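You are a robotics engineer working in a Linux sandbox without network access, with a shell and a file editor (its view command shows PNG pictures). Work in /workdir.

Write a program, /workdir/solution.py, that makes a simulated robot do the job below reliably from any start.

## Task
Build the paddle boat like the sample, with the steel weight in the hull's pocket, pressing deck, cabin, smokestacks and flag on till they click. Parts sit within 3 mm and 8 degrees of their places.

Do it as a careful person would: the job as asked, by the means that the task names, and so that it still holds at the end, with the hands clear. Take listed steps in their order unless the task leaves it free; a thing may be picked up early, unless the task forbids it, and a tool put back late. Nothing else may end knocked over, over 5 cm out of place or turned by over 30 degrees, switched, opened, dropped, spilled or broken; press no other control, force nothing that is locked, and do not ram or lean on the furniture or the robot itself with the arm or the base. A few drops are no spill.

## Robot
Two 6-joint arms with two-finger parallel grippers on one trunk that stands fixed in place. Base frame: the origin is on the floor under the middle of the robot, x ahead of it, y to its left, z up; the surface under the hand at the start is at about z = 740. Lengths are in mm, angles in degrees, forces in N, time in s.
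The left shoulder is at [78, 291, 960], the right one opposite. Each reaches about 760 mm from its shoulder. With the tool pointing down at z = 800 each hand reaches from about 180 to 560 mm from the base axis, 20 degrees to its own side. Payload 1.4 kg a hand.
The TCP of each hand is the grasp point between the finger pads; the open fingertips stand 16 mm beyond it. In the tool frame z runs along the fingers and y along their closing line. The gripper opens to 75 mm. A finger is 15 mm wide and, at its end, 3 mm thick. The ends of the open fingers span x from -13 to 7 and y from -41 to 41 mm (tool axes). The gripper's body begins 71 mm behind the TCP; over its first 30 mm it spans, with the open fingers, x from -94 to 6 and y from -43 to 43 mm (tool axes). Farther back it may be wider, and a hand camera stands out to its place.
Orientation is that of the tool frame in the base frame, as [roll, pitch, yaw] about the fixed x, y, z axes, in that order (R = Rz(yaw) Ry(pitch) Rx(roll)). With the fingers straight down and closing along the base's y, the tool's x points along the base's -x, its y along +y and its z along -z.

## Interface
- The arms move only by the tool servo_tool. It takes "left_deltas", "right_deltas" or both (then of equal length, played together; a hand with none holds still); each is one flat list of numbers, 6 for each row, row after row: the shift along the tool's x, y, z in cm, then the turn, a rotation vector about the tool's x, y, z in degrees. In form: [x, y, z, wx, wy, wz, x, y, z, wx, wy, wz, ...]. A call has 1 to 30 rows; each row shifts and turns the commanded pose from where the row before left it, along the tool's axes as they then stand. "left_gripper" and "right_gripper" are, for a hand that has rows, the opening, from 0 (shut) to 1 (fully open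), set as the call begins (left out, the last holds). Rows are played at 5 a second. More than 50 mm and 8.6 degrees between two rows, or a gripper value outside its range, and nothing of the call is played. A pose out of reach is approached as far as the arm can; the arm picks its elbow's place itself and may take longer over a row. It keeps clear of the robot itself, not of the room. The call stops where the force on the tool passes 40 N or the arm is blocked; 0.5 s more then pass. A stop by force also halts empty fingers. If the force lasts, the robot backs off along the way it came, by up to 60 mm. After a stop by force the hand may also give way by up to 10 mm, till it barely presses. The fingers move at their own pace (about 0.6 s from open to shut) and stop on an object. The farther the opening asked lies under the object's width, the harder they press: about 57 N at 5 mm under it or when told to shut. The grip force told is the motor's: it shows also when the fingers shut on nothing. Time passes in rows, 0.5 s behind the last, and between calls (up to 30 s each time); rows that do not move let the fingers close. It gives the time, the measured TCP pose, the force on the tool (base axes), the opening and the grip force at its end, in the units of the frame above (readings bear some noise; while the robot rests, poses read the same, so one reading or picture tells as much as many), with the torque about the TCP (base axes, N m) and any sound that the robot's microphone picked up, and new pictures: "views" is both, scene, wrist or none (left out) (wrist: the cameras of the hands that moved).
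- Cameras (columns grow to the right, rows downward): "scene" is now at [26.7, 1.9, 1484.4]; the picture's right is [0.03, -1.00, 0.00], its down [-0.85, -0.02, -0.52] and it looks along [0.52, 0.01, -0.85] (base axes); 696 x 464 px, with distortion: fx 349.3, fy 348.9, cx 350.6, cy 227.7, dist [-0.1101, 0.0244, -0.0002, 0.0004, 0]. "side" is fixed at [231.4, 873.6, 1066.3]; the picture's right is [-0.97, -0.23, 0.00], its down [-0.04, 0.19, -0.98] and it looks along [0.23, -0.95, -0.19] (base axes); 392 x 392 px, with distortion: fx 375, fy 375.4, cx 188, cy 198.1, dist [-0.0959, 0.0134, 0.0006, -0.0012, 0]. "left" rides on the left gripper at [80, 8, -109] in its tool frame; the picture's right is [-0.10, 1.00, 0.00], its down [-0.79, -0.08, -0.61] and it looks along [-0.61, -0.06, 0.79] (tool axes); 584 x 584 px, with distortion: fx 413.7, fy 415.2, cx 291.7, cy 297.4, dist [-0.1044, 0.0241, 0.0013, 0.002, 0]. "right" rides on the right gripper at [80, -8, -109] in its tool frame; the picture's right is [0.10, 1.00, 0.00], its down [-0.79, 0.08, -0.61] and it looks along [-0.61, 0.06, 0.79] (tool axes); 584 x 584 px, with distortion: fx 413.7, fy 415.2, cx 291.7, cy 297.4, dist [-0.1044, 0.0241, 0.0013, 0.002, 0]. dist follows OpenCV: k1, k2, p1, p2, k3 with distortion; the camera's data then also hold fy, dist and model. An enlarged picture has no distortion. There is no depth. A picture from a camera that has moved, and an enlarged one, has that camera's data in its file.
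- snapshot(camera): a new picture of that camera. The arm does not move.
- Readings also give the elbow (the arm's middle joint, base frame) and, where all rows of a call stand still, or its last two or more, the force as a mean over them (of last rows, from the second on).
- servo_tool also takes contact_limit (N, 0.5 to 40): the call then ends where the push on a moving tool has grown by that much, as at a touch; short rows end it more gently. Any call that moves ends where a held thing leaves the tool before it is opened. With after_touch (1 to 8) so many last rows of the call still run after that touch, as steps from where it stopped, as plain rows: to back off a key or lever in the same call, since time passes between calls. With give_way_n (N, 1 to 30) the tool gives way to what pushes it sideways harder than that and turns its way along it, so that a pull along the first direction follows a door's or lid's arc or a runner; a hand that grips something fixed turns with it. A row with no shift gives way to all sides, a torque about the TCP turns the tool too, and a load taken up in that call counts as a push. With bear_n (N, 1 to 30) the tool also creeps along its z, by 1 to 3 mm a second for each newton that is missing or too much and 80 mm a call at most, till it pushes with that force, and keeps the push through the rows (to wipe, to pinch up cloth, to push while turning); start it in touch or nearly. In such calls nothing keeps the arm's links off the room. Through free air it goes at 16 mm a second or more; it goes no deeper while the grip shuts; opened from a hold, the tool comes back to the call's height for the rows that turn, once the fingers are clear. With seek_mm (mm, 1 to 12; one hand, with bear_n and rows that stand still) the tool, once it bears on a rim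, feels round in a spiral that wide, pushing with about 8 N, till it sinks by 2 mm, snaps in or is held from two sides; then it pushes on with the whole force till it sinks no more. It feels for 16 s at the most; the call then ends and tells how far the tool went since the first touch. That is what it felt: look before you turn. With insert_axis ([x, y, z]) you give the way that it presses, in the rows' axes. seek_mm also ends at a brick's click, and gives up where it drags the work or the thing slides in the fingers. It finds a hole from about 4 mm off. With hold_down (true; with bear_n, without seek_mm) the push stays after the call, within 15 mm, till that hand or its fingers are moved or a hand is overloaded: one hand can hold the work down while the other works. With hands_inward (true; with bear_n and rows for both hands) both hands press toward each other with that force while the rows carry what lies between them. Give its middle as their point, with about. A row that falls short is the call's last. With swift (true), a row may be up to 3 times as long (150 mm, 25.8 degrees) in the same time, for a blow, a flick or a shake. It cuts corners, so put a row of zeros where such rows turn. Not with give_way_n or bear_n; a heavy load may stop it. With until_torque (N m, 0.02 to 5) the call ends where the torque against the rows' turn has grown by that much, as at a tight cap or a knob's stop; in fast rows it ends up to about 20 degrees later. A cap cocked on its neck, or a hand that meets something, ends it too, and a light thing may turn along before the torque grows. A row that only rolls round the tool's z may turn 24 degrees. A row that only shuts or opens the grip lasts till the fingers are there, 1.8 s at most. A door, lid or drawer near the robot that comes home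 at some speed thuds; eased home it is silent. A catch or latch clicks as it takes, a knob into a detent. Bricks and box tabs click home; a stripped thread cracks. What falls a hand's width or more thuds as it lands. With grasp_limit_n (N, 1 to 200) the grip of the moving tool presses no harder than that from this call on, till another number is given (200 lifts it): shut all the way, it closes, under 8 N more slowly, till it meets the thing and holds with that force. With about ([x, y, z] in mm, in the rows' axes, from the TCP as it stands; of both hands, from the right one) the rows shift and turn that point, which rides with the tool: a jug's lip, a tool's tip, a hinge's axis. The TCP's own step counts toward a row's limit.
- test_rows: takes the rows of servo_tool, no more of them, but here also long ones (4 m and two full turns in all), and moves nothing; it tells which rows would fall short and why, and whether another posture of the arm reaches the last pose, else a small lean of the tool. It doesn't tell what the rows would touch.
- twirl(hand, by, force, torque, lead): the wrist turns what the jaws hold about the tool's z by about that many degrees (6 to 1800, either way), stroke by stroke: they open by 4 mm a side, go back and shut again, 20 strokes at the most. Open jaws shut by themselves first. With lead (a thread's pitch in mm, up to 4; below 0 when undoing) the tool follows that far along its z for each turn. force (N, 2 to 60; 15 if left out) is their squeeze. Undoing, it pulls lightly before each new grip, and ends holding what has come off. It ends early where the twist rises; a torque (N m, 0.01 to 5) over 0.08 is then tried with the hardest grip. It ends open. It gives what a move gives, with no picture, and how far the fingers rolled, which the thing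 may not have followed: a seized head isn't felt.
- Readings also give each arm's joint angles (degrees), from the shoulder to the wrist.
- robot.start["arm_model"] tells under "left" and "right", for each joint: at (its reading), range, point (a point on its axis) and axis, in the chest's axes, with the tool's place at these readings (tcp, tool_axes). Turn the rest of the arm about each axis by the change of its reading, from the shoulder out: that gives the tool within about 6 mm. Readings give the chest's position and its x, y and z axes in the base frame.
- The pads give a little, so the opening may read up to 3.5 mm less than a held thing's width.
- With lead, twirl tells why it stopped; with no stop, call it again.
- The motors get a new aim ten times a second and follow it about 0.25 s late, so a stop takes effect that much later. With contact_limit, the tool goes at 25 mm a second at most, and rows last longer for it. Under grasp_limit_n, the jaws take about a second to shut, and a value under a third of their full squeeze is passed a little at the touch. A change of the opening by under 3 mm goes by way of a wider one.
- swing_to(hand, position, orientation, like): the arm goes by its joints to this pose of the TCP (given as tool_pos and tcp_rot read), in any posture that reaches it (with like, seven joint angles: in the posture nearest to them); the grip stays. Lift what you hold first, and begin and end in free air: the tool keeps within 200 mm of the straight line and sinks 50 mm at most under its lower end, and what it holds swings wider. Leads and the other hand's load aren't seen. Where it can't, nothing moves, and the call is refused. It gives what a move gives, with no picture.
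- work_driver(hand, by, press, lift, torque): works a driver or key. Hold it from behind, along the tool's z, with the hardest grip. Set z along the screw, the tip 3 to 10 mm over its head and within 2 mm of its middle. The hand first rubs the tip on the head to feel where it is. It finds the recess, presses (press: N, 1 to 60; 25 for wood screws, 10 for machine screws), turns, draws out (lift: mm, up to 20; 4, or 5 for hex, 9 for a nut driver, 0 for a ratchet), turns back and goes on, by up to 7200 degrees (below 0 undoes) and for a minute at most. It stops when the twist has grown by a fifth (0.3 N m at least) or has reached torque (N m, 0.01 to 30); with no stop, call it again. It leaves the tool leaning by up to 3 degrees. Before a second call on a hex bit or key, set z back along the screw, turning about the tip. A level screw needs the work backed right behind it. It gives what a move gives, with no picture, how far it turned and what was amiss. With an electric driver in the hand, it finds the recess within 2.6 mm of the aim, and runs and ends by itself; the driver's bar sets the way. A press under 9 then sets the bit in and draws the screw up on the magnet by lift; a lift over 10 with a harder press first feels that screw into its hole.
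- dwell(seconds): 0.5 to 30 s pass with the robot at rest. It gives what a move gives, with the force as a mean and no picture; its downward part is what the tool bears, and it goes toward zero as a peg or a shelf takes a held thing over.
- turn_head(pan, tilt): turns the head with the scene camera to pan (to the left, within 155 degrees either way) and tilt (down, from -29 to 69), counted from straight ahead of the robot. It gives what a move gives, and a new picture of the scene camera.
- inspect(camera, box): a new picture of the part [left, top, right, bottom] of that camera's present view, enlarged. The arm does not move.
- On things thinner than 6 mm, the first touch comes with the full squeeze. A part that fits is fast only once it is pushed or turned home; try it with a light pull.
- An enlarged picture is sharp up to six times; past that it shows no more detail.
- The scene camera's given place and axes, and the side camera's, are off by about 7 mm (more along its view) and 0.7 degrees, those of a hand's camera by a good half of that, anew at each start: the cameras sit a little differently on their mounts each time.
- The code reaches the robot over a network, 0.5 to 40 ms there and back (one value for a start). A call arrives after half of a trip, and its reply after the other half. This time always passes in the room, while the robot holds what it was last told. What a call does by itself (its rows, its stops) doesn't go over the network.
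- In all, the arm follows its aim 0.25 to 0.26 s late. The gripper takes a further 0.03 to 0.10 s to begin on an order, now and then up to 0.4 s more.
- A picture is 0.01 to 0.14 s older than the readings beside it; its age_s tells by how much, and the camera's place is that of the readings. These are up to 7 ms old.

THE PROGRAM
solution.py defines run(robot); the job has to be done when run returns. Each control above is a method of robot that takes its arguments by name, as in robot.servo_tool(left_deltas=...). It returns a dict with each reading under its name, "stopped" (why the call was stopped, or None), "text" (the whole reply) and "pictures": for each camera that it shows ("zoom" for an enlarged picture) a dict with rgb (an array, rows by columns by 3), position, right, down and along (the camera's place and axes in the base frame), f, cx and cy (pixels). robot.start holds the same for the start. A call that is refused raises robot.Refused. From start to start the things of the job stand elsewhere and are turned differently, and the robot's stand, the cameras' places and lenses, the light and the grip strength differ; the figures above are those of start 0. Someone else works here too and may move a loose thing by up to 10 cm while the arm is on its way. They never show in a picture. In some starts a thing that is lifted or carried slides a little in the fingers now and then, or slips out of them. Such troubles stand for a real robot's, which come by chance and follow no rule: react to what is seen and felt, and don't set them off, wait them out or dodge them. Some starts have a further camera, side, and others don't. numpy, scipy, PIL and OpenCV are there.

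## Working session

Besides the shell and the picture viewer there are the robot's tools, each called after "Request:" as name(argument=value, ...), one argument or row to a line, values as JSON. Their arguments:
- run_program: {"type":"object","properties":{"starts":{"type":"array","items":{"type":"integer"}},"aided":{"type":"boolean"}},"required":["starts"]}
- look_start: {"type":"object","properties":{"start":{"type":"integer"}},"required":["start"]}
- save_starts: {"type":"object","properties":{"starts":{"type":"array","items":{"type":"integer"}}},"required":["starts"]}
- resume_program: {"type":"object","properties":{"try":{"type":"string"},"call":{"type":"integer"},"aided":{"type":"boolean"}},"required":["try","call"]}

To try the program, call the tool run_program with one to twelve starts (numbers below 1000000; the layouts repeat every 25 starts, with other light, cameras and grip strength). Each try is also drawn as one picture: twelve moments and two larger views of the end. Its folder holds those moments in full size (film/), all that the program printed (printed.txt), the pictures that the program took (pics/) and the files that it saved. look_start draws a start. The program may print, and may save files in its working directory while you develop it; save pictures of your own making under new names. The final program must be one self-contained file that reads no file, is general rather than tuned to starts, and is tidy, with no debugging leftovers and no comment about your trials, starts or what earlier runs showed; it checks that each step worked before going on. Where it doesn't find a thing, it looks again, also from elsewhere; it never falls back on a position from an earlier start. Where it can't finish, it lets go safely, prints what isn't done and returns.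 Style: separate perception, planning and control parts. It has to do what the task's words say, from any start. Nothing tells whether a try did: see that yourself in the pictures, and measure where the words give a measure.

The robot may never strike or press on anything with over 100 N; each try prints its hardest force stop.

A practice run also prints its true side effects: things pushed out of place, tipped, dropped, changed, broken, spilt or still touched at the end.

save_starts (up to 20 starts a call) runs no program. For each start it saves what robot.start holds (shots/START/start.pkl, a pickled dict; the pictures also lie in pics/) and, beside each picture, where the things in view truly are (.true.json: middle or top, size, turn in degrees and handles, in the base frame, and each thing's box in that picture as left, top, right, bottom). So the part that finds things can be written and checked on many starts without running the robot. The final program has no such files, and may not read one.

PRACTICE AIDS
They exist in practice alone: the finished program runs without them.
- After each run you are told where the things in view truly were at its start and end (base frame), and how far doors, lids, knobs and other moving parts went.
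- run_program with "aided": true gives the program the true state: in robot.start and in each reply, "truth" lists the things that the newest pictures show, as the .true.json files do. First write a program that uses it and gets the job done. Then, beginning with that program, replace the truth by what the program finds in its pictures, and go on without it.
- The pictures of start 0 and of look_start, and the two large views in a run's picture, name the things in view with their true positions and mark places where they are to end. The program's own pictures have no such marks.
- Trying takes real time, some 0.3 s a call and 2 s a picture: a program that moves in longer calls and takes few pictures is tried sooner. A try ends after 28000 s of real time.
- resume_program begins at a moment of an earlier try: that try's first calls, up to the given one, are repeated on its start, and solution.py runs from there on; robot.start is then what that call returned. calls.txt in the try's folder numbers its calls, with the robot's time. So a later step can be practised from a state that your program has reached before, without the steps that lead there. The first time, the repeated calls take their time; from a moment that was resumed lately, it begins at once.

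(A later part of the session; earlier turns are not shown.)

```bash
cd /workdir; grep -n "^def \|^class \|^    def " dev/task.py dev/plan.py
```

```text
dev/task.py:10:class Builder:
dev/task.py:13:    def __init__(self, robot):
dev/task.py:19:    def scene(self):
dev/task.py:23:    def clicked(self):
dev/task.py:27:    def park(self, arm):
dev/task.py:33:    def park_all(self):
dev/task.py:37:    def travel(self, arm, goal, opening=None):
dev/task.py:47:    def prepare(self):
dev/task.py:61:    def calibrate(self, arm):
dev/task.py:75:    def locate(self, kind, seat, failed):
dev/task.py:94:    def look_at(self, spot, kind, lost=None):
dev/task.py:103:    def peer(self, arm, part):
dev/task.py:109:    def confirm(self, arm, part, spread=None):
dev/task.py:115:    def grasp(self, transfer, part):
dev/task.py:145:    def check_held(self, arm, seat):
dev/task.py:151:    def carry(self, arm, seat, height):
dev/task.py:157:    def line_up(self, arm, seat):
dev/task.py:177:    def feel_rim(self, arm, seat):
dev/task.py:188:    def corner_in(self, arm, seat):
dev/task.py:205:    def engage(self, arm, seat):
dev/task.py:229:    def lower(self, arm, seat):
dev/task.py:245:    def press(self, arm, seat):
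dev/task.py:262:    def release(self, arm, stop, seated=False):
dev/task.py:272:    def look_over(self, arm, part, spread=None):
dev/task.py:278:    def put_down(self, arm, stop, wary=False):
dev/task.py:290:    def check_seated(self, arm, part, seat):
dev/task.py:305:    def fit_in(self, transfer, part):
dev/task.py:324:    def recover(self, transfer):
dev/task.py:340:    def plan(self, part, seat, failed):
dev/task.py:348:    def mount(self, kind, seat):
dev/task.py:376:    def secure(self):
dev/task.py:385:    def build(self):
dev/task.py:397:    def withdraw(self):
dev/task.py:409:def run(robot):
dev/plan.py:22:class Grip:
dev/plan.py:30:def grips(kind):
dev/plan.py:48:def tilt_of(tools):
dev/plan.py:54:def landings(kind, rest_index):
dev/plan.py:73:def box_points(low, high):
dev/plan.py:77:def gripper_gap(points, opening):
dev/plan.py:89:def gripper_balls(opening):
dev/plan.py:99:def body_gap(points):
dev/plan.py:109:class Space:
dev/plan.py:112:    def __init__(self, scene, arms, without=None):
dev/plan.py:119:    def around(self, points, radii):
dev/plan.py:123:    def room(self, arm, q, tool, opening, part=None, carried=None):
dev/plan.py:146:    def clear(self, arm, way, opening, carried, margin):
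dev/plan.py:165:    def route(self, arm, goal, opening, carried=None):
dev/plan.py:194:def hand_costs(arm, tools, rise, fine):
dev/plan.py:212:class Site:
dev/plan.py:221:class Stop:
dev/plan.py:230:class Transfer:
dev/plan.py:239:class Planner:
dev/plan.py:242:    def __init__(self, scene, arms, part, failed=()):
dev/plan.py:253:    def lying(self, pose):
dev/plan.py:258:    def landing(self, pose, rest_index):
dev/plan.py:263:    def seat(self, pose):
dev/plan.py:269:    def rough_costs(self, site, wanted=True):
dev/plan.py:278:    def stop(self, site, hand, row, costs):
dev/plan.py:291:    def rate(self, arm, grip, pose, rest, seated):
dev/plan.py:319:    def true_costs(self, site):
dev/plan.py:324:    def between(self, start, end, limit=np.inf):
dev/plan.py:339:    def open_sites(self, rest_indices):
dev/plan.py:355:    def transfer(self, seat):
dev/plan.py:373:    def least_through(self, costs, sites):
dev/plan.py:377:    def through(self, start, sites, rests, going_on, limit=np.inf):
dev/plan.py:389:    def fetch(self, start, uprights, rests, to_seat):
dev/plan.py:400:    def set_aside(self, transfer):
dev/plan.py:413:def can_press(arm, q):
dev/plan.py:417:def corner_starts(space, arm, seat):
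dev/plan.py:434:def viewpoints(space, arm, target, distance, margin):
dev/plan.py:454:class Aim:
dev/plan.py:457:    def __init__(self, view, play):
dev/plan.py:463:    def chances(self, spot, blur):
dev/plan.py:466:    def best(self):
dev/plan.py:469:    def landed(self, error):
dev/plan.py:473:    def missed(self, spot):
```

```bash
cd /workdir; cat dev/task.py
```

```text
from eyes import *
from plan import *
from contextlib import suppress

TRIES = 9
RUB_FORCES = (0.8, 1.3)
PRESS_FORCES = (3.0, 5.0, 7.0, 9.0, 12.0, 15.0, 19.0, 19.0)


class Builder:
    """Does the job, step by step."""

    def __init__(self, robot):
        self.rig = Rig(robot)
        self.eyes = Eyes(self.rig)
        self.arms = []

    @property
    def scene(self):
        return self.eyes.scene

    @property
    def clicked(self):
        """Whether one more part has clicked on than the boat has so far."""
        return self.rig.clicks > self.scene.clicks()

    def park(self, arm):
        if np.abs(arm.q - PARKED).max() > 3.0:
            self.travel(arm, PARKED)
        if arm.adrift:
            arm.anchor()

    def park_all(self):
        for arm in self.arms:
            self.park(arm)

    def travel(self, arm, goal, opening=None):
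        """Takes an arm to joint angles by a free way, with the other arm parked; the narrower the way, the slower."""
        for other in self.arms:
            if other is not arm and goal is not PARKED:
                self.park(other)
        legs, margin = Space(self.scene, self.arms).route(arm, goal, max(arm.opening, opening or 0.0), arm.held)
        log("route", len(legs), margin)  # dev
        arm.follow(legs, margin if arm.held is None else 0.8 * margin, opening)
        arm.bias = np.eye(4)

    def prepare(self):
        for arm in self.rig.arms.values():
            arm.follow([[PARKED]], opening=75.0)
            arm.anchor()
        self.eyes.survey()
        for hand, arm in self.rig.arms.items():
            start = self.rig.robot.start
            arm.model = ArmModel(hand, self.scene.base, inverse(read_pose(start, hand)) @ reported_pose(start["pictures"][hand]))
        for arm in self.rig.arms.values():
            self.arms.append(arm)
            if not self.calibrate(arm):
                self.park(arm)
                self.arms.remove(arm)

    def calibrate(self, arm):
        """Shows the hull to the hand's camera from several sides; tells whether the arm can be used."""
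        seen, tried = 0, []
        while seen < 3 and len(tried) < 6:
            views = viewpoints(Space(self.scene, self.arms), arm, np.array([0, 0, 14.0]), 200.0 if seen else 250.0, 15.0 if seen else 30.0)
            if not views:
                break
            q = max((view[0] for view in views[:12]), key=lambda q: min((np.linalg.norm(q - other) for other in tried), default=0))
            tried.append(q)
            self.travel(arm, q)
            seen += self.eyes.sight_boats(arm, first=not seen)
        log("calibrated", arm.hand, seen, arm.model.errors)  # dev
        return seen >= 2

    def locate(self, kind, seat, failed):
        """The nearest loose part of a kind, if there is one; where none is known, the head and then the hands look."""
        def known():
            return min((part for part in self.scene.loose if part.kind is kind), key=lambda part: gap(part.pose, seat)[0], default=None)

        for spacing in (115.0, 95.0):
            if not known():
                self.park_all()
                self.eyes.survey()
            for spot in [apply(transfer.pick.rest, kind.shape.centre) for transfer in failed[-1:]] + [HULL.centre]:
                if not known():
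                    self.look_at(spot, kind)
            spots, unseen = list(table_points(spacing)), self.eyes.unseen
            while spots and not known():
                spot = spots.pop(int(np.argmax([(np.linalg.norm(unseen - spot, axis=1) < 90).sum() for spot in spots])))
                unseen = unseen[np.linalg.norm(unseen - spot, axis=1) > 90]
                self.look_at(spot, kind)
        return known()

    def look_at(self, spot, kind, lost=None):
        """Looks for a part around a spot with the hand that has the steepest view of it."""
        space = Space(self.scene, self.arms)
        views = [(ray[2], arm, q) for arm in self.arms for q, ray in viewpoints(space, arm, spot, 230.0, 40.0)[:2]]
        for _, arm, q in sorted(views, key=lambda view: view[0]):
            with suppress(Setback):
                self.travel(arm, q, 75.0)
                return self.eyes.search(arm, kind, lost)

    def peer(self, arm, part):
        """Takes a hand to where its camera sees as much as it can of a part that is hidden from some sides."""
        views = viewpoints(Space(self.scene, self.arms), arm, part.middle, 180.0, 15.0)
        if views:
            self.travel(arm, min((q for q, _ in views), key=lambda q: round(4 * self.scene.hidden(part, arm.model.eye(q)))))

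    def confirm(self, arm, part, spread=None):
        """Makes sure that a loose part lies about where it is thought to."""
        if not self.eyes.sight(arm, part, spread):
            self.eyes.search(arm, part.kind, lost=part)
            raise Setback(f"the {part.kind.name} is not where it was")

    def grasp(self, transfer, part):
        """Goes to a part and shuts the fingers on it."""
        arm, grip = transfer.arm, transfer.grip
        planned = part.pose
        twin = inverse(planned) @ transfer.pick.pose

        def tool(back=0.0):
            return part.pose @ twin @ grip.pose @ shift(z=-back)

        arm.bias = np.eye(4)
        if self.scene.hidden(part, arm.model.eye(arm.joints(tool(STANDOFF)))) > HIDDEN / 2:
            self.peer(arm, part)
            self.confirm(arm, part)
        self.travel(arm, arm.joints(tool(STANDOFF)), transfer.pick.opening)
        for back in (STANDOFF - 12.0, 0.0):
            self.confirm(arm, part)
            if gap(planned, part.pose)[0] > 10.0 or gap(planned, part.pose)[1] > 14.0:
                raise Setback(f"the {part.kind.name} lies otherwise than planned")
            arm.line(tool(back), pace=9.0, tolerance=None if back else 1.3)
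        arm.grip(0.0)
        log("gripped", arm.opening, grip.width)  # dev
        if not -4.5 < arm.opening - grip.width < 0.3:
            arm.grip(transfer.pick.opening)
            arm.line(tool(STANDOFF), pace=8.0)
            self.eyes.search(arm, part.kind, lost=part)
            raise Setback(f"the grip on the {part.kind.name} failed")
        self.scene.loose.remove(part)
        slid = np.clip((inverse(arm.tool) @ tool())[:3, 3], -3.0, 3.0) * [1, 0, 1]
        arm.held, arm.width = Part(part.kind, shift(*slid) @ inverse(grip.pose)), grip.width

    def check_held(self, arm, seat):
        """Looks at the held part; returns how far it is from its seat."""
        if not (arm.holding and self.eyes.sight_held(arm, seat)):
            raise Setback(f"the {arm.held.kind.name} does not show in the hand")
        return -arm.miss(seat @ inverse(arm.held.pose), arm.held.pose[:3, 3])

    def carry(self, arm, seat, height):
        """Lifts the held part and brings it over a seat."""
        arm.line(shift(z=14.0) @ arm.tool, pace=6.0)
        arm.bias = np.eye(4)
        self.travel(arm, arm.joints(shift(z=height) @ seat @ inverse(arm.held.pose)))

    def line_up(self, arm, seat):
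        """Brings the held part a little over its fit, so that sinking will take it in; returns how far over."""
        part, kind = arm.held, arm.held.kind
        pitch, yaw = max(0.3, 0.6 * np.radians(kind.shape.high[0])), 0.0 if kind.axis == 2 else np.radians(kind.shape.radius)
        weights = np.array([1, 1, 0.2 * kind.play, 0.3, pitch, yaw])

        def left():
            return arm.aim(shift(z=kind.lead) @ seat @ inverse(part.pose), part.pose[:3, 3], kind.hover)

        for _ in range(6):
            if max(np.linalg.norm(left()[0] * weights), abs(left()[0][2]), 1.8 * np.linalg.norm(left()[0][3:5])) > 3.5:
                slope = arm.jacobian(part.pose[:3, 3])[:3, 1]
                arm.line(shift(*(kind.hover * slope / slope[2] + [0, 0, kind.lead])) @ seat @ inverse(part.pose), pace=6.0)
            arm.settle(left, weights, 0.8 * kind.play)
            height = self.check_held(arm, seat)[2] - kind.lead
            log("lined", height, left()[0])  # dev
            if best_nudge(*left(), weights, kind.play) is None:
                break
        return max(height, 0.0)

    def feel_rim(self, arm, seat):
        """Rests the held weight on its pocket's rim. In a steep view, that tells its distance from the camera."""
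        part = arm.held
        rim = shift(*np.copysign(4.0, arm.tool[:2, 2])) @ seat
        arm.sink(self.line_up(arm, rim) + 7.0, part.pose[:3, 3])
        rise = np.clip(part.kind.lead - self.check_held(arm, rim)[2], -4.5, 4.5)
        steep = ramp(unit(arm.eye - seat[:3, 3])[2], 0.35, 0.6)
        part.felt = along_sight(arm.tool @ part.pose, arm.eye, rise) * [steep, steep, 1] @ arm.tool[:3, :3]
        part.pose = shift(*part.felt) @ part.pose
        log("felt", rise, self.check_held(arm, seat), arm.force)  # dev

    def corner_in(self, arm, seat):
        """Starts the weight in its pocket, which has no chamfer: one corner first, which is then slid into the pocket's."""
        kind = arm.held.kind
        self.feel_rim(arm, seat)
        for x, y, cocked in (corner_starts(Space(self.scene, self.arms), arm, seat) * 6)[:6]:
            arm.line(shift(z=7.0) @ arm.tool, pace=4.0)
            arm.sink(self.line_up(arm, cocked) + 5.0, arm.held.pose[:3, 3])
            point = arm.held.pose[:3, 3]
            arm.shove([(0, 3.0 * y, 0), (3.0 * x, 0, 0)] * 2, point)
            arm.push([x, y, -1.5], point, seat @ inverse(arm.held.pose), pace=1.0)
            off = self.check_held(arm, seat)
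            log("sunk", 0.8, np.array([x, y]), off, arm.force)  # dev
            if off[2] < kind.lead - kind.bite:
                return seat
        arm.line(shift(z=7.0) @ arm.tool, pace=4.0)
        raise Setback(f"the {kind.name} does not go in")

    def engage(self, arm, seat):
        """Gets the held part started in its fit; returns the seat as it was felt."""
        kind = arm.held.kind
        aim = Aim(seat[:3, 3] - arm.eye, kind.play)
        for _ in range(8):
            spot = aim.best()
            arm.sink(self.line_up(arm, shift(*spot - aim.drift) @ seat) + 4.0, arm.held.pose[:3, 3])
            for force in RUB_FORCES + (None,):
                if self.clicked:
                    return shift(*spot) @ seat
                off = self.check_held(arm, seat)
                log("sunk", force, spot, off, arm.force)  # dev
                if off[2] < kind.lead - kind.bite:
                    return shift(*spot) @ seat
                aim.missed(off[:2])
                if force == RUB_FORCES[0]:
                    aim.landed(off[:2] - spot)
                if force is None or np.linalg.norm(off[:2] - spot) > 3.0:
                    break
                arm.sink(1.5, arm.held.pose[:3, 3])
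                arm.rub(force, arm.held.pose[:3, 3])
            arm.line(shift(z=6.0) @ arm.tool, pace=4.0)
        raise Setback(f"the {kind.name} does not go in")

    def lower(self, arm, seat):
        """Lowers the held part to the middle of a loose fit."""
        point = arm.held.pose[:3, 3]
        arm.line(shift(z=-1.5) @ seat @ inverse(arm.held.pose), pace=2.5)
        for _ in range(3):
            off = self.check_held(arm, seat)
            log("lowered", off, arm.force)  # dev
            if arm.held.kind is AXLE and np.linalg.norm(off[:2]) > 1.7:
                arm.line(shift(z=3.0) @ arm.tool, pace=2.5)
                arm.settle(lambda: arm.aim(seat @ inverse(arm.held.pose), point, 2.0), (1, 1, 0.2, 0.3, 0.3, 0.3), 0.8, 5)
            elif off[2] < 1.2:
                return
            arm.sink(4.0, point)
        if arm.held.kind is WEIGHT and off[2] > 2.0:
            raise Setback("the steel weight does not go down")

    def press(self, arm, seat):
        """Lowers the held part into a tight fit and presses harder and harder, till it has clicked.

        After a pop it may be on already, so it is only pressed lightly: more could loosen the part under it."""
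        goal, point = seat @ inverse(arm.held.pose), arm.held.pose[:3, 3]
        arm.line(shift(z=-1.5) @ goal, pace=2.5)
        log("lowered", arm.miss(goal, point), arm.force)  # dev
        for force in PRESS_FORCES:
            if self.clicked or self.rig.popped and force > 9.0:
                break
            if force > 7.0 and not self.rig.popped:
                arm.rub(2.0, point)
            if not self.clicked:
                arm.push([0, 0, -force], point, goal)
                log("pushed", force, arm.miss(goal, point), arm.force)  # dev
        arm.push([0, 0, -1.0], point, goal)

    def release(self, arm, stop, seated=False):
        """Lets go and backs off; returns the part, which then counts as loose."""
        pose = arm.tool @ arm.held.pose @ inverse(stop.pose) @ stop.rest
        part = Part(arm.held.kind, pose if seated else laid(pose, stop.rest))
        arm.held = None
        self.scene.loose.append(part)
        arm.grip(stop.opening)
        arm.line(arm.tool @ shift(z=-STANDOFF), pace=8.0)
        return part

    def look_over(self, arm, part, spread=None):
        """Looks how a part lies that was just let go."""
        if self.scene.hidden(part, arm.eye) > 0.75 * HIDDEN or not self.eyes.sight(arm, part, spread):
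            self.peer(arm, part)
            self.confirm(arm, part, spread)

    def put_down(self, arm, stop, wary=False):
        """Lays the held part on the board. If wary, it first looks whether the spot is still free."""
        self.carry(arm, stop.pose, 2 * HOVER)
        if wary and self.eyes.spot_taken(arm, stop.rest):
            self.park(arm)
            self.eyes.survey()
            raise Setback(f"something lies where the {arm.held.kind.name} was to be set down")
        arm.line(shift(z=HOVER) @ stop.pose @ inverse(arm.held.pose))
        self.eyes.sight_held(arm, stop.pose)
        arm.line(shift(z=-1.5) @ stop.pose @ inverse(arm.held.pose), pace=4.0)
        self.look_over(arm, self.release(arm, stop))

    def check_seated(self, arm, part, seat):
        """Makes sure that a part is home. A click leaves no doubt of that, except of the way the flag points."""
        kind = part.kind
        if self.clicked and kind is not FLAG:
            return
        self.look_over(arm, part, SET_DOWN)
        if kind is WEIGHT:
            part.pose = shift(*along_sight(part.pose, arm.eye, np.clip(seat[2, 3] - part.pose[2, 3], -3.0, 3.0))) @ part.pose
        aside, above, angle = seat_error(kind, part.pose, seat)
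        log("RESULT", kind.name, part.pose[:3, 3] - seat[:3, 3], angle, "clicked", self.clicked)  # dev
        if kind.clicks and not (self.clicked or self.rig.popped and started(part, seat)):
            raise Setback(f"the {kind.name} has not clicked on")
        if angle > 7.0 if kind.clicks else np.hypot(aside, above) > 2.3 or angle > 4.0:
            raise Setback(f"the {kind.name} does not sit right")

    def fit_in(self, transfer, part):
        """Takes the part that was just grasped to its seat, and enters it in the boat if it is then home."""
        arm, kind, seat = transfer.arm, part.kind, transfer.drop.pose
        if self.clicked or started(part, seat):
            felt = nearest_twin(kind, arm.tool @ arm.held.pose, seat)
        else:
            self.carry(arm, seat, HOVER + kind.lead)
            self.check_held(arm, seat)
            felt = self.corner_in(arm, seat) if kind is WEIGHT else self.engage(arm, seat)
        if kind.clicks:
            self.press(arm, felt)
        else:
            self.lower(arm, felt)
        self.eyes.sight_held(arm, seat)
        part = self.release(arm, transfer.drop, seated=True)
        self.check_seated(arm, part, seat)
        self.scene.loose.remove(part)
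        self.scene.set_built(self.scene.built + [Part(kind, seat)])

    def recover(self, transfer):
        """After a setback: sets down what the hand still holds, and takes the hand clear."""
        arm = transfer.arm
        if arm.holding and self.clicked:
            self.release(arm, transfer.drop, seated=True)
        elif arm.holding:
            self.put_down(arm, Planner(self.scene, self.arms, arm.held).set_aside(transfer))
        elif arm.held is not None:
            log("LOST", arm.tool @ arm.held.pose[:, 3])  # dev
            arm.held = None
            arm.line(shift(z=30.0) @ arm.tool)
        elif Space(self.scene, self.arms).room(arm, arm.q, arm.tool, arm.opening) < 8.0:
            arm.line(arm.tool @ shift(z=-STANDOFF / 2))
        if arm.adrift:
            self.park(arm)

    def plan(self, part, seat, failed):
        """The part's next transfer; where there is none, the part is looked at more closely."""
        try:
            return Planner(self.scene, self.arms, part, failed).transfer(seat)
        except Setback:
            self.look_at(part.middle, part.kind, lost=part)
            raise

    def mount(self, kind, seat):
        """Gets a part of a kind into its seat."""
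        failed, pending = [], None
        for _ in range(TRIES):
            try:
                if pending is not None:
                    self.recover(pending)
                    pending = None
                checkpoint(self)  # dev
                part = self.locate(kind, seat, failed)
                if part is None:
                    print(f"The {kind.name} is nowhere to be seen.")
                    break
                transfer = pending = self.plan(part, seat, failed)
                log("PLAN", kind.name, transfer.arm.hand, transfer.cost, "final", transfer.final, "w", transfer.grip.width, transfer.pick.opening, transfer.drop.opening, part.middle, "tilt", np.degrees(np.arccos([-(s.pose @ transfer.grip.pose)[2, 2] for s in (transfer.pick, transfer.drop)])))  # dev
                self.grasp(transfer, part)
                if transfer.final:
                    return self.fit_in(transfer, part)
                self.put_down(transfer.arm, transfer.drop, wary=True)
                pending = None
            except (Setback, ValueError) as setback:
                log("SETBACK", repr(setback), "" if isinstance(setback, Setback) else __import__("traceback").format_exc())  # dev
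                print(f"Setback: {setback}.")
                failed += [pending] if pending is not None else []
        if pending is not None:
            self.recover(pending)
        raise Setback(f"the {kind.name} could not be fitted")

    def secure(self):
        """A pop does not tell which part came loose, so they are pressed on anew, the last one first, till it is made good."""
        for part in [part for part in reversed(self.scene.built) if part.kind.clicks] * 2:
            if self.rig.clicks < self.scene.clicks():
                self.mount(part.kind, self.scene.loosen(part))
        if self.rig.clicks < self.scene.clicks():
            print("There was a pop, but no part clicks when it is pressed again.")
        self.rig.clicks, self.rig.popped = self.scene.clicks(), False

    def build(self):
        if self.scene is None:  # dev
            self.prepare()
        for _ in range(3):
            for kind, seat in self.scene.open_steps():
                self.mount(kind, seat)
                self.secure()
            self.park_all()
            self.eyes.review()
            if not self.scene.open_steps():
                return

    def withdraw(self):
        """Lets go of what a hand still holds, as low as it can, and takes the hands clear."""
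        for arm in self.arms:
            with suppress(Setback):
                if arm.holding:
                    arm.feel_down()
                    arm.grip(arm.width + 12.0)
                    arm.line(arm.tool @ shift(z=-STANDOFF), pace=8.0)
                arm.held = None
                self.park(arm)


def run(robot):
    builder = Builder(robot)
    try:
        builder.build()
    except Exception as trouble:
        log("STOPPED", __import__("traceback").format_exc())  # dev
        print(f"Stopped: {trouble}.")
        builder.withdraw()
    steps = BUILD_ORDER if builder.scene is None else builder.scene.open_steps()
    print("Not done: " + ", ".join(kind.name for kind, _ in steps) + "." if steps else "The boat is built.")
```

```bash
cd /workdir; cat dev/plan.py
```

```text
from scene import *
from arm import *
from itertools import product

STANDOFF = 45.0         # how far behind its grasp a hand stops to look
HOVER = 20.0            # how far over the start of its fit a part is brought
MARGINS = (32.0, 22.0, 12.0, 8.0)   # the room to keep on a way, in the order of choice
PRESS_FORCE = 20.0
PARKED = np.array([0.0, -20.0, 80.0, 80.0, 90.0, 0.0])
WALLS = np.array([498.0, 170.0])
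NEXT_KIT = (((-800, -140, -20), (-400, 170, 70)), ((-560, 25, 0), (-408, 110, 255)))
# What the robot keeps its hands out of, in the base frame.
TRUNK, MAST = ((-400, -442, 0), (169, 442, 867)), ((-80, -70, 860), (75, 70, 1560))
SHOULDER_RADIUS, SHOULDER_TOP = 64.0, 1018.0
GRIPPER_BOXES = (((-97, -48, -150), (11, 48, -60)), ((0, -16, -160), (95, 16, -118)))
CAMERA_BALL = (np.array([89.0, 0.0, -121.0]), 26.0)
HAND_MARKS = np.array([(*CAMERA_BALL[0], CAMERA_BALL[1]), (-93, 0, -60, 0), (-25, 0, -8, 0), (0, 0, 15.8, 0)])
REGRASP_COST = 2.0


@dataclass(eq=False)
class Grip:
    pose: np.ndarray    # the tool in the part's frame
    width: float
    cost: float
    firm: bool          # fit for setting the part in its place


@lru_cache(maxsize=None)
def grips(kind):
    """Every way to hold a kind of part, with the pads' patch of contact centred on the hold."""
    x, z = np.meshgrid(np.arange(-26, 7.1, 0.5), np.arange(-8, 15.9, 0.5))
    on_pad = (x <= np.interp(z, FINGER[:, 0], FINGER[:, 1])) & (x >= np.interp(z, FINGER[:, 0], FINGER[:, 2]))
    pad = np.c_[x[on_pad], 0 * x[on_pad], z[on_pad]]
    found = []
    for hold in kind.holds:
        place = inverse(UPRIGHT if hold.rest is None else hold.rest) @ shift(*hold.at)
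        for tilt in range(-40, 80, 5):
            leaning = turn(1, -tilt) @ TOOL_DOWN
            points = apply(leaning, pad)
            rise = hold.tips - points[:, 2].min()
            patch = points[(points[:, 2] + rise > hold.band[0]) & (points[:, 2] + rise < hold.band[1])]
            pose = shift(-patch[:, 0].mean(), 0, rise) @ leaning
            found += [Grip(place @ turn(2, way) @ pose, hold.width, hold.cost, hold.firm) for way in hold.headings]
    return [grip for grip in found if gripper_gap(apply(inverse(grip.pose), kind.shape.skin), grip.width + 3.0) > 0.6]


def tilt_of(tools):
    """How far tools lean about their closing lines: positive with the camera's side down."""
    return np.degrees(np.arctan2(-tools[..., 2, 0], -tools[..., 2, 2]))


@lru_cache(maxsize=None)
def landings(kind, rest_index):
    """How a part is held, relative to a rest, when it is let go there, and how far it then leans; by grip and twin.

    Where the hand would have to lie too flat, the part leans in its stead and falls into the rest."""
    rest, shape = kind.rests[rest_index], kind.shape
    floor = apply(rest, shape.vertices)[:, 2].min()
    poses, leans = [], []
    for grip in grips(kind):
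        for twin in kind.twins:
            tool, held = rest @ twin @ grip.pose, rest @ twin
            lean = np.clip(tilt_of(tool) - np.clip(tilt_of(tool), -20.0, 35.0), -kind.lean_limit, kind.lean_limit)
            if lean:
                held = frame(rotvec(np.radians(lean) * tool[:3, 1])) @ held
                held[2, 3] = floor - (shape.vertices @ held[2, :3]).min()
            poses.append(inverse(rest) @ held)
            leans.append(abs(lean))
    return np.reshape(poses, (-1, len(kind.twins), 4, 4)), np.reshape(leans, (-1, len(kind.twins)))


def box_points(low, high):
    return np.stack(np.meshgrid(*np.linspace(low, high, 3).T), -1).reshape(-1, 3)


def gripper_gap(points, opening):
    """The least distance of points, given in the tool's frame, from the fingers, the gripper's body and its camera."""
    x, y, z = points[:, 0], np.abs(points[:, 1]) - opening / 2, points[:, 2]
    front, back, inner, outer = (np.interp(z, FINGER[:, 0], FINGER[:, k]) for k in range(1, 5))
    beyond = np.array([np.maximum(x - front, 0.78 * (back - x)), np.maximum(inner - y, y - outer), np.maximum(z - 15.8, -62 - z)])
    least = (np.sqrt((np.maximum(beyond, 0) ** 2).sum(0)) + np.minimum(beyond.max(0), 0)).min(initial=99.0)
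    behind = points[z < -35]
    gaps = [box_gap(behind, *box) for box in GRIPPER_BOXES] + [np.linalg.norm(behind - CAMERA_BALL[0], axis=1) - CAMERA_BALL[1]]
    return min(least, np.min(gaps, initial=99.0) - 2.0)


@lru_cache(maxsize=None)
def gripper_balls(opening):
    """Points on the gripper's outside, in the tool's frame, with the room that each needs."""
    z = np.r_[15.8:-20:-3.0, -20:-61:-10.0]
    front, back, inner, outer = (np.interp(z, FINGER[:, 0], FINGER[:, k]) for k in range(1, 5))
    fingers = np.vstack([np.c_[x, side * (opening / 2 + y), z]
                         for x in (front, (front + back) / 2, back) for y in (inner, outer) for side in (-1, 1)])
    body = np.vstack([box_points(*box) for box in GRIPPER_BOXES])
    return np.vstack([fingers, body, CAMERA_BALL[0]]), np.r_[np.zeros(len(fingers)), np.full(len(body), 2.0), CAMERA_BALL[1] + 2.0]


def body_gap(points):
    """The least distance of points, given in the base frame, from the robot's own trunk, mast and shoulders."""
    gaps = [np.maximum(np.linalg.norm((points - arm_root(hand))[:, :2], axis=1) - SHOULDER_RADIUS, points[:, 2] - SHOULDER_TOP)
            for hand in HANDS]
    return np.min(gaps + [box_gap(points, *TRUNK), box_gap(points, *MAST)])


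SAMPLE_SKIN = thinned(SAMPLE_BOAT.skin, 3.0)


class Space:
    """Tells how much room an arm has among the things of a scene."""

    def __init__(self, scene, arms, without=None):
        self.scene, self.base = scene, scene.base
        cloud = np.vstack([scene.boat.skin, SAMPLE_SKIN, FITTINGS.skin])
        self.cloud = np.vstack([cloud[cloud[:, 2] > 2.5]]
                               + [apply(part.pose, part.kind.shape.skin) for part in scene.loose if part is not without])
        self.other_arm = {hand: arm_balls(other, PARKED) for hand, other in zip(HANDS, HANDS[::-1])}

    def around(self, points, radii):
        """Room from the walls and the next kit."""
        return (np.min([(WALLS - points[:, :2]).min(1)] + [box_gap(points, *box) for box in NEXT_KIT], axis=0) - radii).min()

    def room(self, arm, q, tool, opening, part=None, carried=None):
        """The least gap of the arm at these joints; also from a further part, and that of a carried one."""
        points, radii = gripper_balls(round(opening))
        near = self.cloud[np.abs(self.cloud[:, 0] - tool[0, 3]) < 190]
        if part is not None:
            near = np.vstack([near, apply(part.pose, part.kind.shape.skin)])
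        near = apply(inverse(tool), near)
        least = gripper_gap(near[(np.abs(near[:, 1]) < 80) & (near[:, 2] < 35)], opening)
        if carried is not None:
            shape = carried.kind.shape
            least = min(least, box_gap(apply(inverse(carried.pose), near), shape.low, shape.high).min(initial=99.0))
            corners = apply(carried.pose, box_points(shape.low, shape.high))
            points, radii = np.vstack([points, corners]), np.r_[radii, np.zeros(len(corners))]
        least = min(least, body_gap(apply(forward(arm.hand, q), points)))
        points = apply(tool, points)
        least = min(least, (points[:, 2] - radii - ground(points, 2.0 + radii)).min(), self.around(points, radii) - 2.0)
        balls, sizes = (a[2:] for a in arm_balls(arm.hand, q))
        others, other_sizes = self.other_arm[arm.hand]
        apart = np.linalg.norm(balls[:, None] - others, axis=2) - sizes[:, None] - other_sizes
        least = min(least, apart.min() - 30.0, (box_gap(balls, *MAST) - sizes).min())
        balls = apply(self.base, balls)
        return min(least, self.around(balls, sizes), (balls[:, 2] - sizes).min() - 40.0)

    def clear(self, arm, way, opening, carried, margin):
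        """Whether a way through these joint angles keeps a margin, which may shrink toward its ends.

        The narrowest margin need not grow while the hand only rises or sinks, as it does along a wall."""
        steps = [way[0]]
        for a, b in zip(way, way[1:]):
            far, turned = gap(forward(arm.hand, a), forward(arm.hand, b))
            steps += list(np.linspace(a, b, 2 + int(max(far / 14.0, turned / 5.0, np.abs(b - a).max() / 4.0)))[1:])
        tools = [arm.model.footing() @ forward(arm.hand, q + arm.model.errors[:6]) for q in steps]
        counted = [frame(M[:3, :3], M[:3, 3] * [1, 1, margin > MARGINS[-1]]) for M in tools]
        along = np.r_[0, np.cumsum([sum(gap(a, b)) for a, b in zip(counted, counted[1:])])]

        def room(k):
            return self.room(arm, steps[k], tools[k], opening, carried=carried)

        needed = np.minimum(room(0) + margin / 80.0 * along, room(-1) + margin / 80.0 * (along[-1] - along)) - 2.0
        order = np.argsort(np.arange(len(steps)) * 0.618 % 1)
        return all(room(k) >= min(margin, needed[k]) for k in order)

    def route(self, arm, goal, opening, carried=None):
        """Legs of joint angles from where the arm is to a goal, as low as a wide margin allows, and that margin."""
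        start = arm.angles

        def raised(q, up, back):
            tool = arm.model.tool(q)
            inward = unit((apply(self.base, arm_root(arm.hand)) - tool[:3, 3]) * [1, 1, 0])
            return arm.model.rough_joints(shift(*(back * inward + [0, 0, up])) @ tool)

        heights = [arm.model.tool(q)[2, 3] for q in (start, goal)]
        detours = [[]]
        for back in (0, 40, 110):
            for level in min(heights) + np.array([0, 20, 40, 65, 95, 130, 180]):
                detours.append([raised(q, max(0, level - z), back) for q, z in zip((start, goal), heights)])
        for back, level in product((40, 80, 120), (110, 145, 175)):
            corners = [[raised(q, max(0, level - z), inward) for inward in (10, back)] for q, z in zip((start, goal), heights)]
            detours.append(corners[0] + corners[1][::-1])
        for up, back in ((60, 0), (100, 60), (0, 0), (40, -60)):
            folded = [np.r_[q[0], PARKED[1:]] for q in (start, goal)]
            detours += [[raised(start, up, back), *turning, raised(goal, up, back)] for turning in (folded[:1], folded[1:], folded)]
        ways = [[start, *detour, goal] for detour in detours if joint_margin(np.array(detour or [PARKED])).min() > 1.0]
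        for margin in MARGINS:
            for way in ways:
                way = [start] + [b for a, b in zip(way, way[1:]) if np.abs(b - a).max() > 0.7]
                if self.clear(arm, way, opening, carried, margin):
                    return [list(np.linspace(a, b, 9)[1:]) for a, b in zip(way, way[1:])] or [[goal]], margin
        raise Setback("there is no free way")


def hand_costs(arm, tools, rise, fine):
    """How awkward it is to hold each tool pose, the standoff behind it and a pose above it; infinite where it can't be.

    For fine work, a stretched arm counts for more."""
    marks = tools[..., None, :3, 3] + np.einsum("...ij,kj->...ki", tools[..., :3, :3], HAND_MARKS[:, :3])
    room = np.minimum(marks[..., 2] - ground(marks), WALLS[1] - marks[..., 1]) - HAND_MARKS[:, 3]
    free = (room.min(-1) > 0) & (tools[..., 2, 2] < -0.5)
    costs, tools = np.full(free.shape, np.inf), tools[free]
    q = np.array([arm.model.rough_joints(M) for M in (tools, tools @ shift(z=-STANDOFF), shift(z=rise) @ tools)])
    margin, elbow = joint_margin(q).min(0), q[..., 2].min(0)
    cost = (0.6 * ramp(margin, 14.0, 2.0) + 1.2 * ramp(elbow, 65.0, 25.0) + fine * 3.0 * ramp(elbow, 52.0, 28.0) ** 2
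            + (q[0, :, 5] / 170.0) ** 2 + ((q[0, :, 4] - 90.0) / 60.0) ** 2
            + (np.degrees(np.arccos(-np.maximum(tools[:, 2, 2], -1))) / 60.0) ** 2)
    costs[free] = np.where(margin > 2.0, cost, np.inf)
    return costs


@dataclass(eq=False)
class Site:
    """Where a transfer can begin or end."""
    pose: np.ndarray        # of the part at rest
    held: np.ndarray        # its poses in the hand there, by grip and variant, relative to that
    costs: np.ndarray       # of these
    seated: bool = False


@dataclass(eq=False)
class Stop:
    """One end of a transfer."""
    cost: float
    pose: np.ndarray = None     # of the part in the hand, turned so that the grip applies
    opening: float = 0.0        # that has room there
    rest: np.ndarray = None     # the part's pose without the hand


@dataclass(eq=False)
class Transfer:
    cost: float
    arm: "Arm"
    grip: Grip
    pick: Stop
    drop: Stop
    final: bool


class Planner:
    """Chooses the hand and the grip for one part, with stops on the board between grips where one won't do."""

    def __init__(self, scene, arms, part, failed=()):
        self.scene, self.arms, self.part, self.kind = scene, arms, part, part.kind
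        self.space = Space(scene, arms, without=part)
        self.grips = grips(self.kind)
        self.grip_poses = np.array([grip.pose for grip in self.grips])
        self.grip_costs = np.array([[grip.cost for grip in self.grips]] * len(arms))
        for transfer in failed:
            alike = np.einsum("gij,ij->g", self.grip_poses[:, :3, :3], transfer.grip.pose[:3, :3]) > 2.9
            self.grip_costs[arms.index(transfer.arm), alike] += 0.4
        self.failed, self.stops = failed, {}

    def lying(self, pose):
        skews = np.array(self.kind.skews)
        held = both(self.kind.twins, [turn(2, skew) for skew in skews])
        return Site(pose, held[None], np.tile(np.abs(skews) / 6.0, len(self.kind.twins))[None])

    def landing(self, pose, rest_index):
        held, leans = landings(self.kind, rest_index)
        failures = sum(gap(pose, transfer.drop.rest)[0] < 40.0 for transfer in self.failed)
        return Site(pose, held, leans / 20.0 + 0.6 * failures)

    def seat(self, pose):
        tilts = tilt_of(self.grip_poses)
        usable = np.array([grip.firm for grip in self.grips]) | started(self.part, pose)
        costs = np.where(usable, (tilts / 32.0) ** 2 + 0.02 * np.maximum(0, -tilts), np.inf)
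        return Site(pose, self.kind.twins[None], costs[:, None], seated=True)

    def rough_costs(self, site, wanted=True):
        """By arm, grip and variant, without a look at the things around; only for the arms' grips that are wanted."""
        size = (len(self.grips), site.held.shape[1])
        costs = np.full((len(self.arms), *size), np.inf)
        for arm, own, rows in zip(self.arms, costs, np.broadcast_to(wanted, costs.shape[:2])):
            tools = site.pose @ np.broadcast_to(site.held, (*size, 4, 4))[rows] @ self.grip_poses[rows, None]
            own[rows] = hand_costs(arm, tools, HOVER + (self.kind.lead if site.seated else HOVER), site.seated)
        return costs + site.costs

    def stop(self, site, hand, row, costs):
        """The best variant for an arm's grip at a site, with the room around the hand taken into account."""
        if (site, hand, row) not in self.stops:
            best = Stop(np.inf)
            for k in np.argsort(costs)[:14]:
                if costs[k] < best.cost:
                    pose = site.pose @ site.held[row % len(site.held), k]
                    rest = site.pose @ self.kind.twins[k * len(self.kind.twins) // len(costs)]
                    cost, opening = self.rate(self.arms[hand], self.grips[row], pose, rest, site.seated)
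                    best = min(best, Stop(cost + costs[k], pose, opening, rest), key=lambda stop: stop.cost)
            self.stops[site, hand, row] = best
        return self.stops[site, hand, row]

    def rate(self, arm, grip, pose, rest, seated):
        """The cost of the narrowness around a grip, and the best opening to come or leave with."""
        tool, part = pose @ grip.pose, Part(self.kind, rest)
        q = arm.model.rough_joints(tool)
        best = (np.inf, 0.0)
        if seated and self.kind.clicks and not can_press(arm, q):
            return best
        shut = min(self.space.room(arm, q, M, grip.width) for M in (tool, shift(z=12.0) @ tool))
        for spare in (24.0, 16.0, 10.0, 7.0) if shut > 1.2 else ():
            opening = min(75.0, grip.width + spare)
            cost = ramp(opening - grip.width, 20.0, 6.0) * (0.55 if seated else 1.35)
            if cost >= best[0]:
                break
            rooms = [shut]
            for back in (0.0, 8.0, 20.0, STANDOFF):
                if min(rooms) > 1.2:
                    away = tool @ shift(z=-back)
                    rooms.append(self.space.room(arm, arm.model.rough_joints(away), away, opening, part))
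            if min(rooms) > 1.2:
                cost += 2.0 * ramp(min(rooms), 2.4, 1.2) + 1.5 * ramp(min(rooms[2:]), 5.0, 2.0) + ramp(rooms[-1], 14.0, 2.0)
                best = min(best, (cost, opening))
        if best[0] == np.inf:
            return best
        eye = tool @ shift(z=0.0 if seated else -STANDOFF) @ arm.model.mount[:, 3]
        lifted = shift(z=2 * HOVER) @ tool
        overhead = self.space.room(arm, arm.model.rough_joints(lifted), lifted, grip.width)
        return best[0] + 2.0 * self.scene.hidden(part, eye[:3]) + 4.0 * ramp(overhead - shut, -0.5, -4.0), best[1]

    def true_costs(self, site):
        """By arm and grip."""
        costs = self.rough_costs(site)
        return np.array([[self.stop(site, hand, row, own).cost for row, own in enumerate(rows)] for hand, rows in enumerate(costs)])

    def between(self, start, end, limit=np.inf):
        """The cheapest single transfer from one site to another, if one costs less than the limit."""
        picks, drops = self.rough_costs(start), self.rough_costs(end)
        least, best = self.grip_costs + picks.min(2) + drops.min(2), None
        for hand, row in sorted(np.argwhere(least < limit).tolist(), key=lambda index: least[tuple(index)]):
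            if least[hand, row] >= limit:
                break
            pick = self.stop(start, hand, row, picks[hand, row])
            if self.grip_costs[hand, row] + pick.cost + drops[hand, row].min() < limit:
                drop = self.stop(end, hand, row, drops[hand, row])
                if self.grip_costs[hand, row] + pick.cost + drop.cost < limit:
                    limit = self.grip_costs[hand, row] + pick.cost + drop.cost
                    best = Transfer(limit, self.arms[hand], self.grips[row], pick, drop, end.seated)
        return best

    def open_sites(self, rest_indices):
        """Where the part can be set down, on open stretches of the board."""
        shape, sites = self.kind.shape, []
        for x in np.arange(-240.0, 230.0, 52.0):
            for y in (-95.0, -55.0, 0.0, 45.0):
                near = self.space.cloud[np.linalg.norm(self.space.cloud[:, :2] - [x, y], axis=1) < shape.radius + 30] * [1, 1, 0]
                for index in rest_indices:
                    lying = apply(self.kind.rests[index], shape.vertices - shape.centre)
                    low, high = lying.min(0), lying.max(0)
                    for yaw in self.kind.headings(self.kind.rests[index])[::2]:
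                        place = shift(x, y, -low[2]) @ turn(2, yaw)
                        if (within(BOARD, apply(place, lying), -8.0).all()
                                and box_gap(apply(inverse(place), near), low, high).min(initial=99.0) > 22):
                            sites.append(self.landing(place @ self.kind.rests[index] @ shift(*-shape.centre), index))
        return sites

    def transfer(self, seat):
        """The next transfer of the part on its way to a seat."""
        start, end = self.lying(self.part.pose), self.seat(seat)
        best = self.between(start, end)
        limit = np.inf if best is None else best.cost - REGRASP_COST
        if limit < 1.5 or best is not None and started(self.part, seat):
            return best
        sites = self.open_sites([0])
        stood = [self.lying(site.pose) for site in sites]
        ways = np.array([sum(np.linalg.norm((site.pose - pose)[:2, 3]) for pose in (start.pose, seat)) / 1500.0 for site in sites])
        rests = ways + self.least_through(self.grip_costs + self.true_costs(end), stood)

        def to_seat(k, limit):
            last = self.between(stood[k], end, limit - ways[k])
            return last.cost + ways[k] if last else np.inf

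        return self.through(start, sites, rests, to_seat, limit)[0] or best or self.fetch(start, sites, rests, to_seat)

    def least_through(self, costs, sites):
        """For each site, the least sum of a grip's cost elsewhere and its rough cost there."""
        return np.array([(costs + self.rough_costs(site, costs < np.inf).min(2)).min() for site in sites])

    def through(self, start, sites, rests, going_on, limit=np.inf):
        """The best transfer from a start to one of some sites, if there is one under the limit, and the whole way's cost.

        For going on from each site, rests holds the least cost and going_on works out the true one."""
        best, least = None, rests + self.least_through(self.grip_costs + self.true_costs(start), sites)
        for k in np.argsort(least)[:30]:
            rest = going_on(k, limit) if least[k] < limit else np.inf
            first = rest < limit and self.between(start, sites[k], limit - rest)
            if first:
                best, limit = first, first.cost + rest - 0.3
        return best, limit

    def fetch(self, start, uprights, rests, to_seat):
        """A transfer that only lays the part where it can be stood up next."""
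        onward = np.min([self.grip_costs + self.rough_costs(uprights[k]).min(2) + rests[k] for k in np.argsort(rests)[:60]], axis=0)
        sites = self.open_sites(range(1, len(self.kind.rests)))
        laid_down = [self.lying(site.pose) for site in sites]
        best, _ = self.through(start, sites, self.least_through(onward, laid_down),
                               lambda k, limit: self.through(laid_down[k], uprights, rests, to_seat, limit)[1])
        if best is None:
            raise Setback(f"no grip reaches the {self.kind.name}")
        return best

    def set_aside(self, transfer):
        """A stop nearby where the part in the hand can be put down again."""
        hand, row = self.arms.index(transfer.arm), self.grips.index(transfer.grip)
        wanted = np.arange(len(self.grips)) == row
        options = [(np.linalg.norm((site.pose - transfer.arm.tool)[:3, 3]) / 300.0, self.rough_costs(site, wanted)[hand, row], site)
                   for site in self.open_sites([0])]
        for _, costs, site in sorted(options, key=lambda option: option[0] + option[1].min())[:20]:
            stop = self.stop(site, hand, row, costs)
            if stop.cost < np.inf:
                return stop
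        return transfer.pick


def can_press(arm, q):
    return joint_margin(q + push_offset(arm.hand, q, (0, 0, 8), np.array([0, 0, -PRESS_FORCE]))) > -4.0


def corner_starts(space, arm, seat):
    """Poses for the held box that dip one corner into its fit, each with the signs of that corner; best first.

    The box tends to be nearer to the camera than it looks, so a corner on that side is set down farther inside."""
    part, view, found = arm.held, unit((seat[:3, 3] - arm.eye) * [1, 1, 0]), []
    for x, y, extra in product((-1, 1), (-1, 1), (0.0, 3.0, 6.0)):
        corner = seat[:3, 3] + part.kind.shape.high * [x, y, -1]
        inward = (3.0 + extra * np.abs(view)) * [-x, -y, 0]
        pose = shift(*(corner + inward)) @ turn(1, 6.0 * x) @ turn(0, -9.0 * y) @ shift(*-corner) @ seat
        tool = pose @ inverse(part.pose)
        cost = hand_costs(arm, tool[None], 15.0, True)[0] + abs(extra - 3.5 * (inward @ view > 0)) / 3.0
        if cost < np.inf:
            room = space.room(arm, arm.model.rough_joints(tool), shift(z=2.0) @ tool, arm.opening)
            found.append((cost + 3.0 * ramp(room, 2.0, -1.0), x, y, pose))
    return [start[1:] for start in sorted(found, key=lambda start: start[0])]


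def viewpoints(space, arm, target, distance, margin):
    """Joint angles from which the hand's camera has a target in clear view, with the camera's direction; best first."""
    outward = target - apply(space.base, arm_root(arm.hand))
    bearing = np.degrees(np.arctan2(outward[1], outward[0]))
    aim = apply(arm.model.mount, distance * unit([0, -0.27, 1]))
    found, around = [], target + box_points((-40, -40, 0), (40, 40, 0))
    for tilt in range(-10, 51, 15):
        for roll in range(-90, 91, 30):
            for further in (0, 70, 160):
                R = turn(2, bearing) @ turn(1, -tilt) @ turn(2, roll) @ TOOL_DOWN
                ray = unit(R[:3, :3] @ (aim - arm.model.mount[:3, 3]))
                tool = shift(*(target - apply(R, aim) - further * ray)) @ R
                q = arm.model.rough_joints(tool)
                if joint_margin(q) > 6 and ray[2] < -0.4 and space.room(arm, q, tool, 75.0) > margin:
                    screened = space.scene.screened(around, apply(tool, arm.model.mount[:3, 3])).mean()
                    found.append((further / 80.0 + (roll / 120.0) ** 2 + 3 * (1 + ray[2]) + 4 * screened, q, ray))
                    break
    return [(q, ray) for _, q, ray in sorted(found, key=lambda view: view[0])]


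class Aim:
    """Where to try a fit next. The camera may misjudge its place, mostly along the view; each miss narrows that down."""

    def __init__(self, view, play):
        self.spots = np.stack(np.meshgrid(*[np.linspace(-3.0, 3.0, 31)] * 2), -1).reshape(-1, 2)
        along = self.spots @ unit(view[:2])
        self.odds = (1 + along ** 2 / 1.8 + ((self.spots ** 2).sum(1) - along ** 2) / 0.6) ** -2.5
        self.play, self.drift = play, np.zeros(2)

    def chances(self, spot, blur):
        return ramp(np.linalg.norm(self.spots - spot, ord=4, axis=1), self.play + blur, self.play - blur)

    def best(self):
        return max(self.spots, key=lambda spot: self.odds @ self.chances(spot, 0.6))

    def landed(self, error):
        """Notes how far beside its spot the part came down; the arm tends to stray the same way again."""
        self.drift = self.drift + 0.35 * np.clip(error, -2.0, 2.0)

    def missed(self, spot):
        self.odds = self.odds * (1 - 0.85 * self.chances(spot, 0.3))
```

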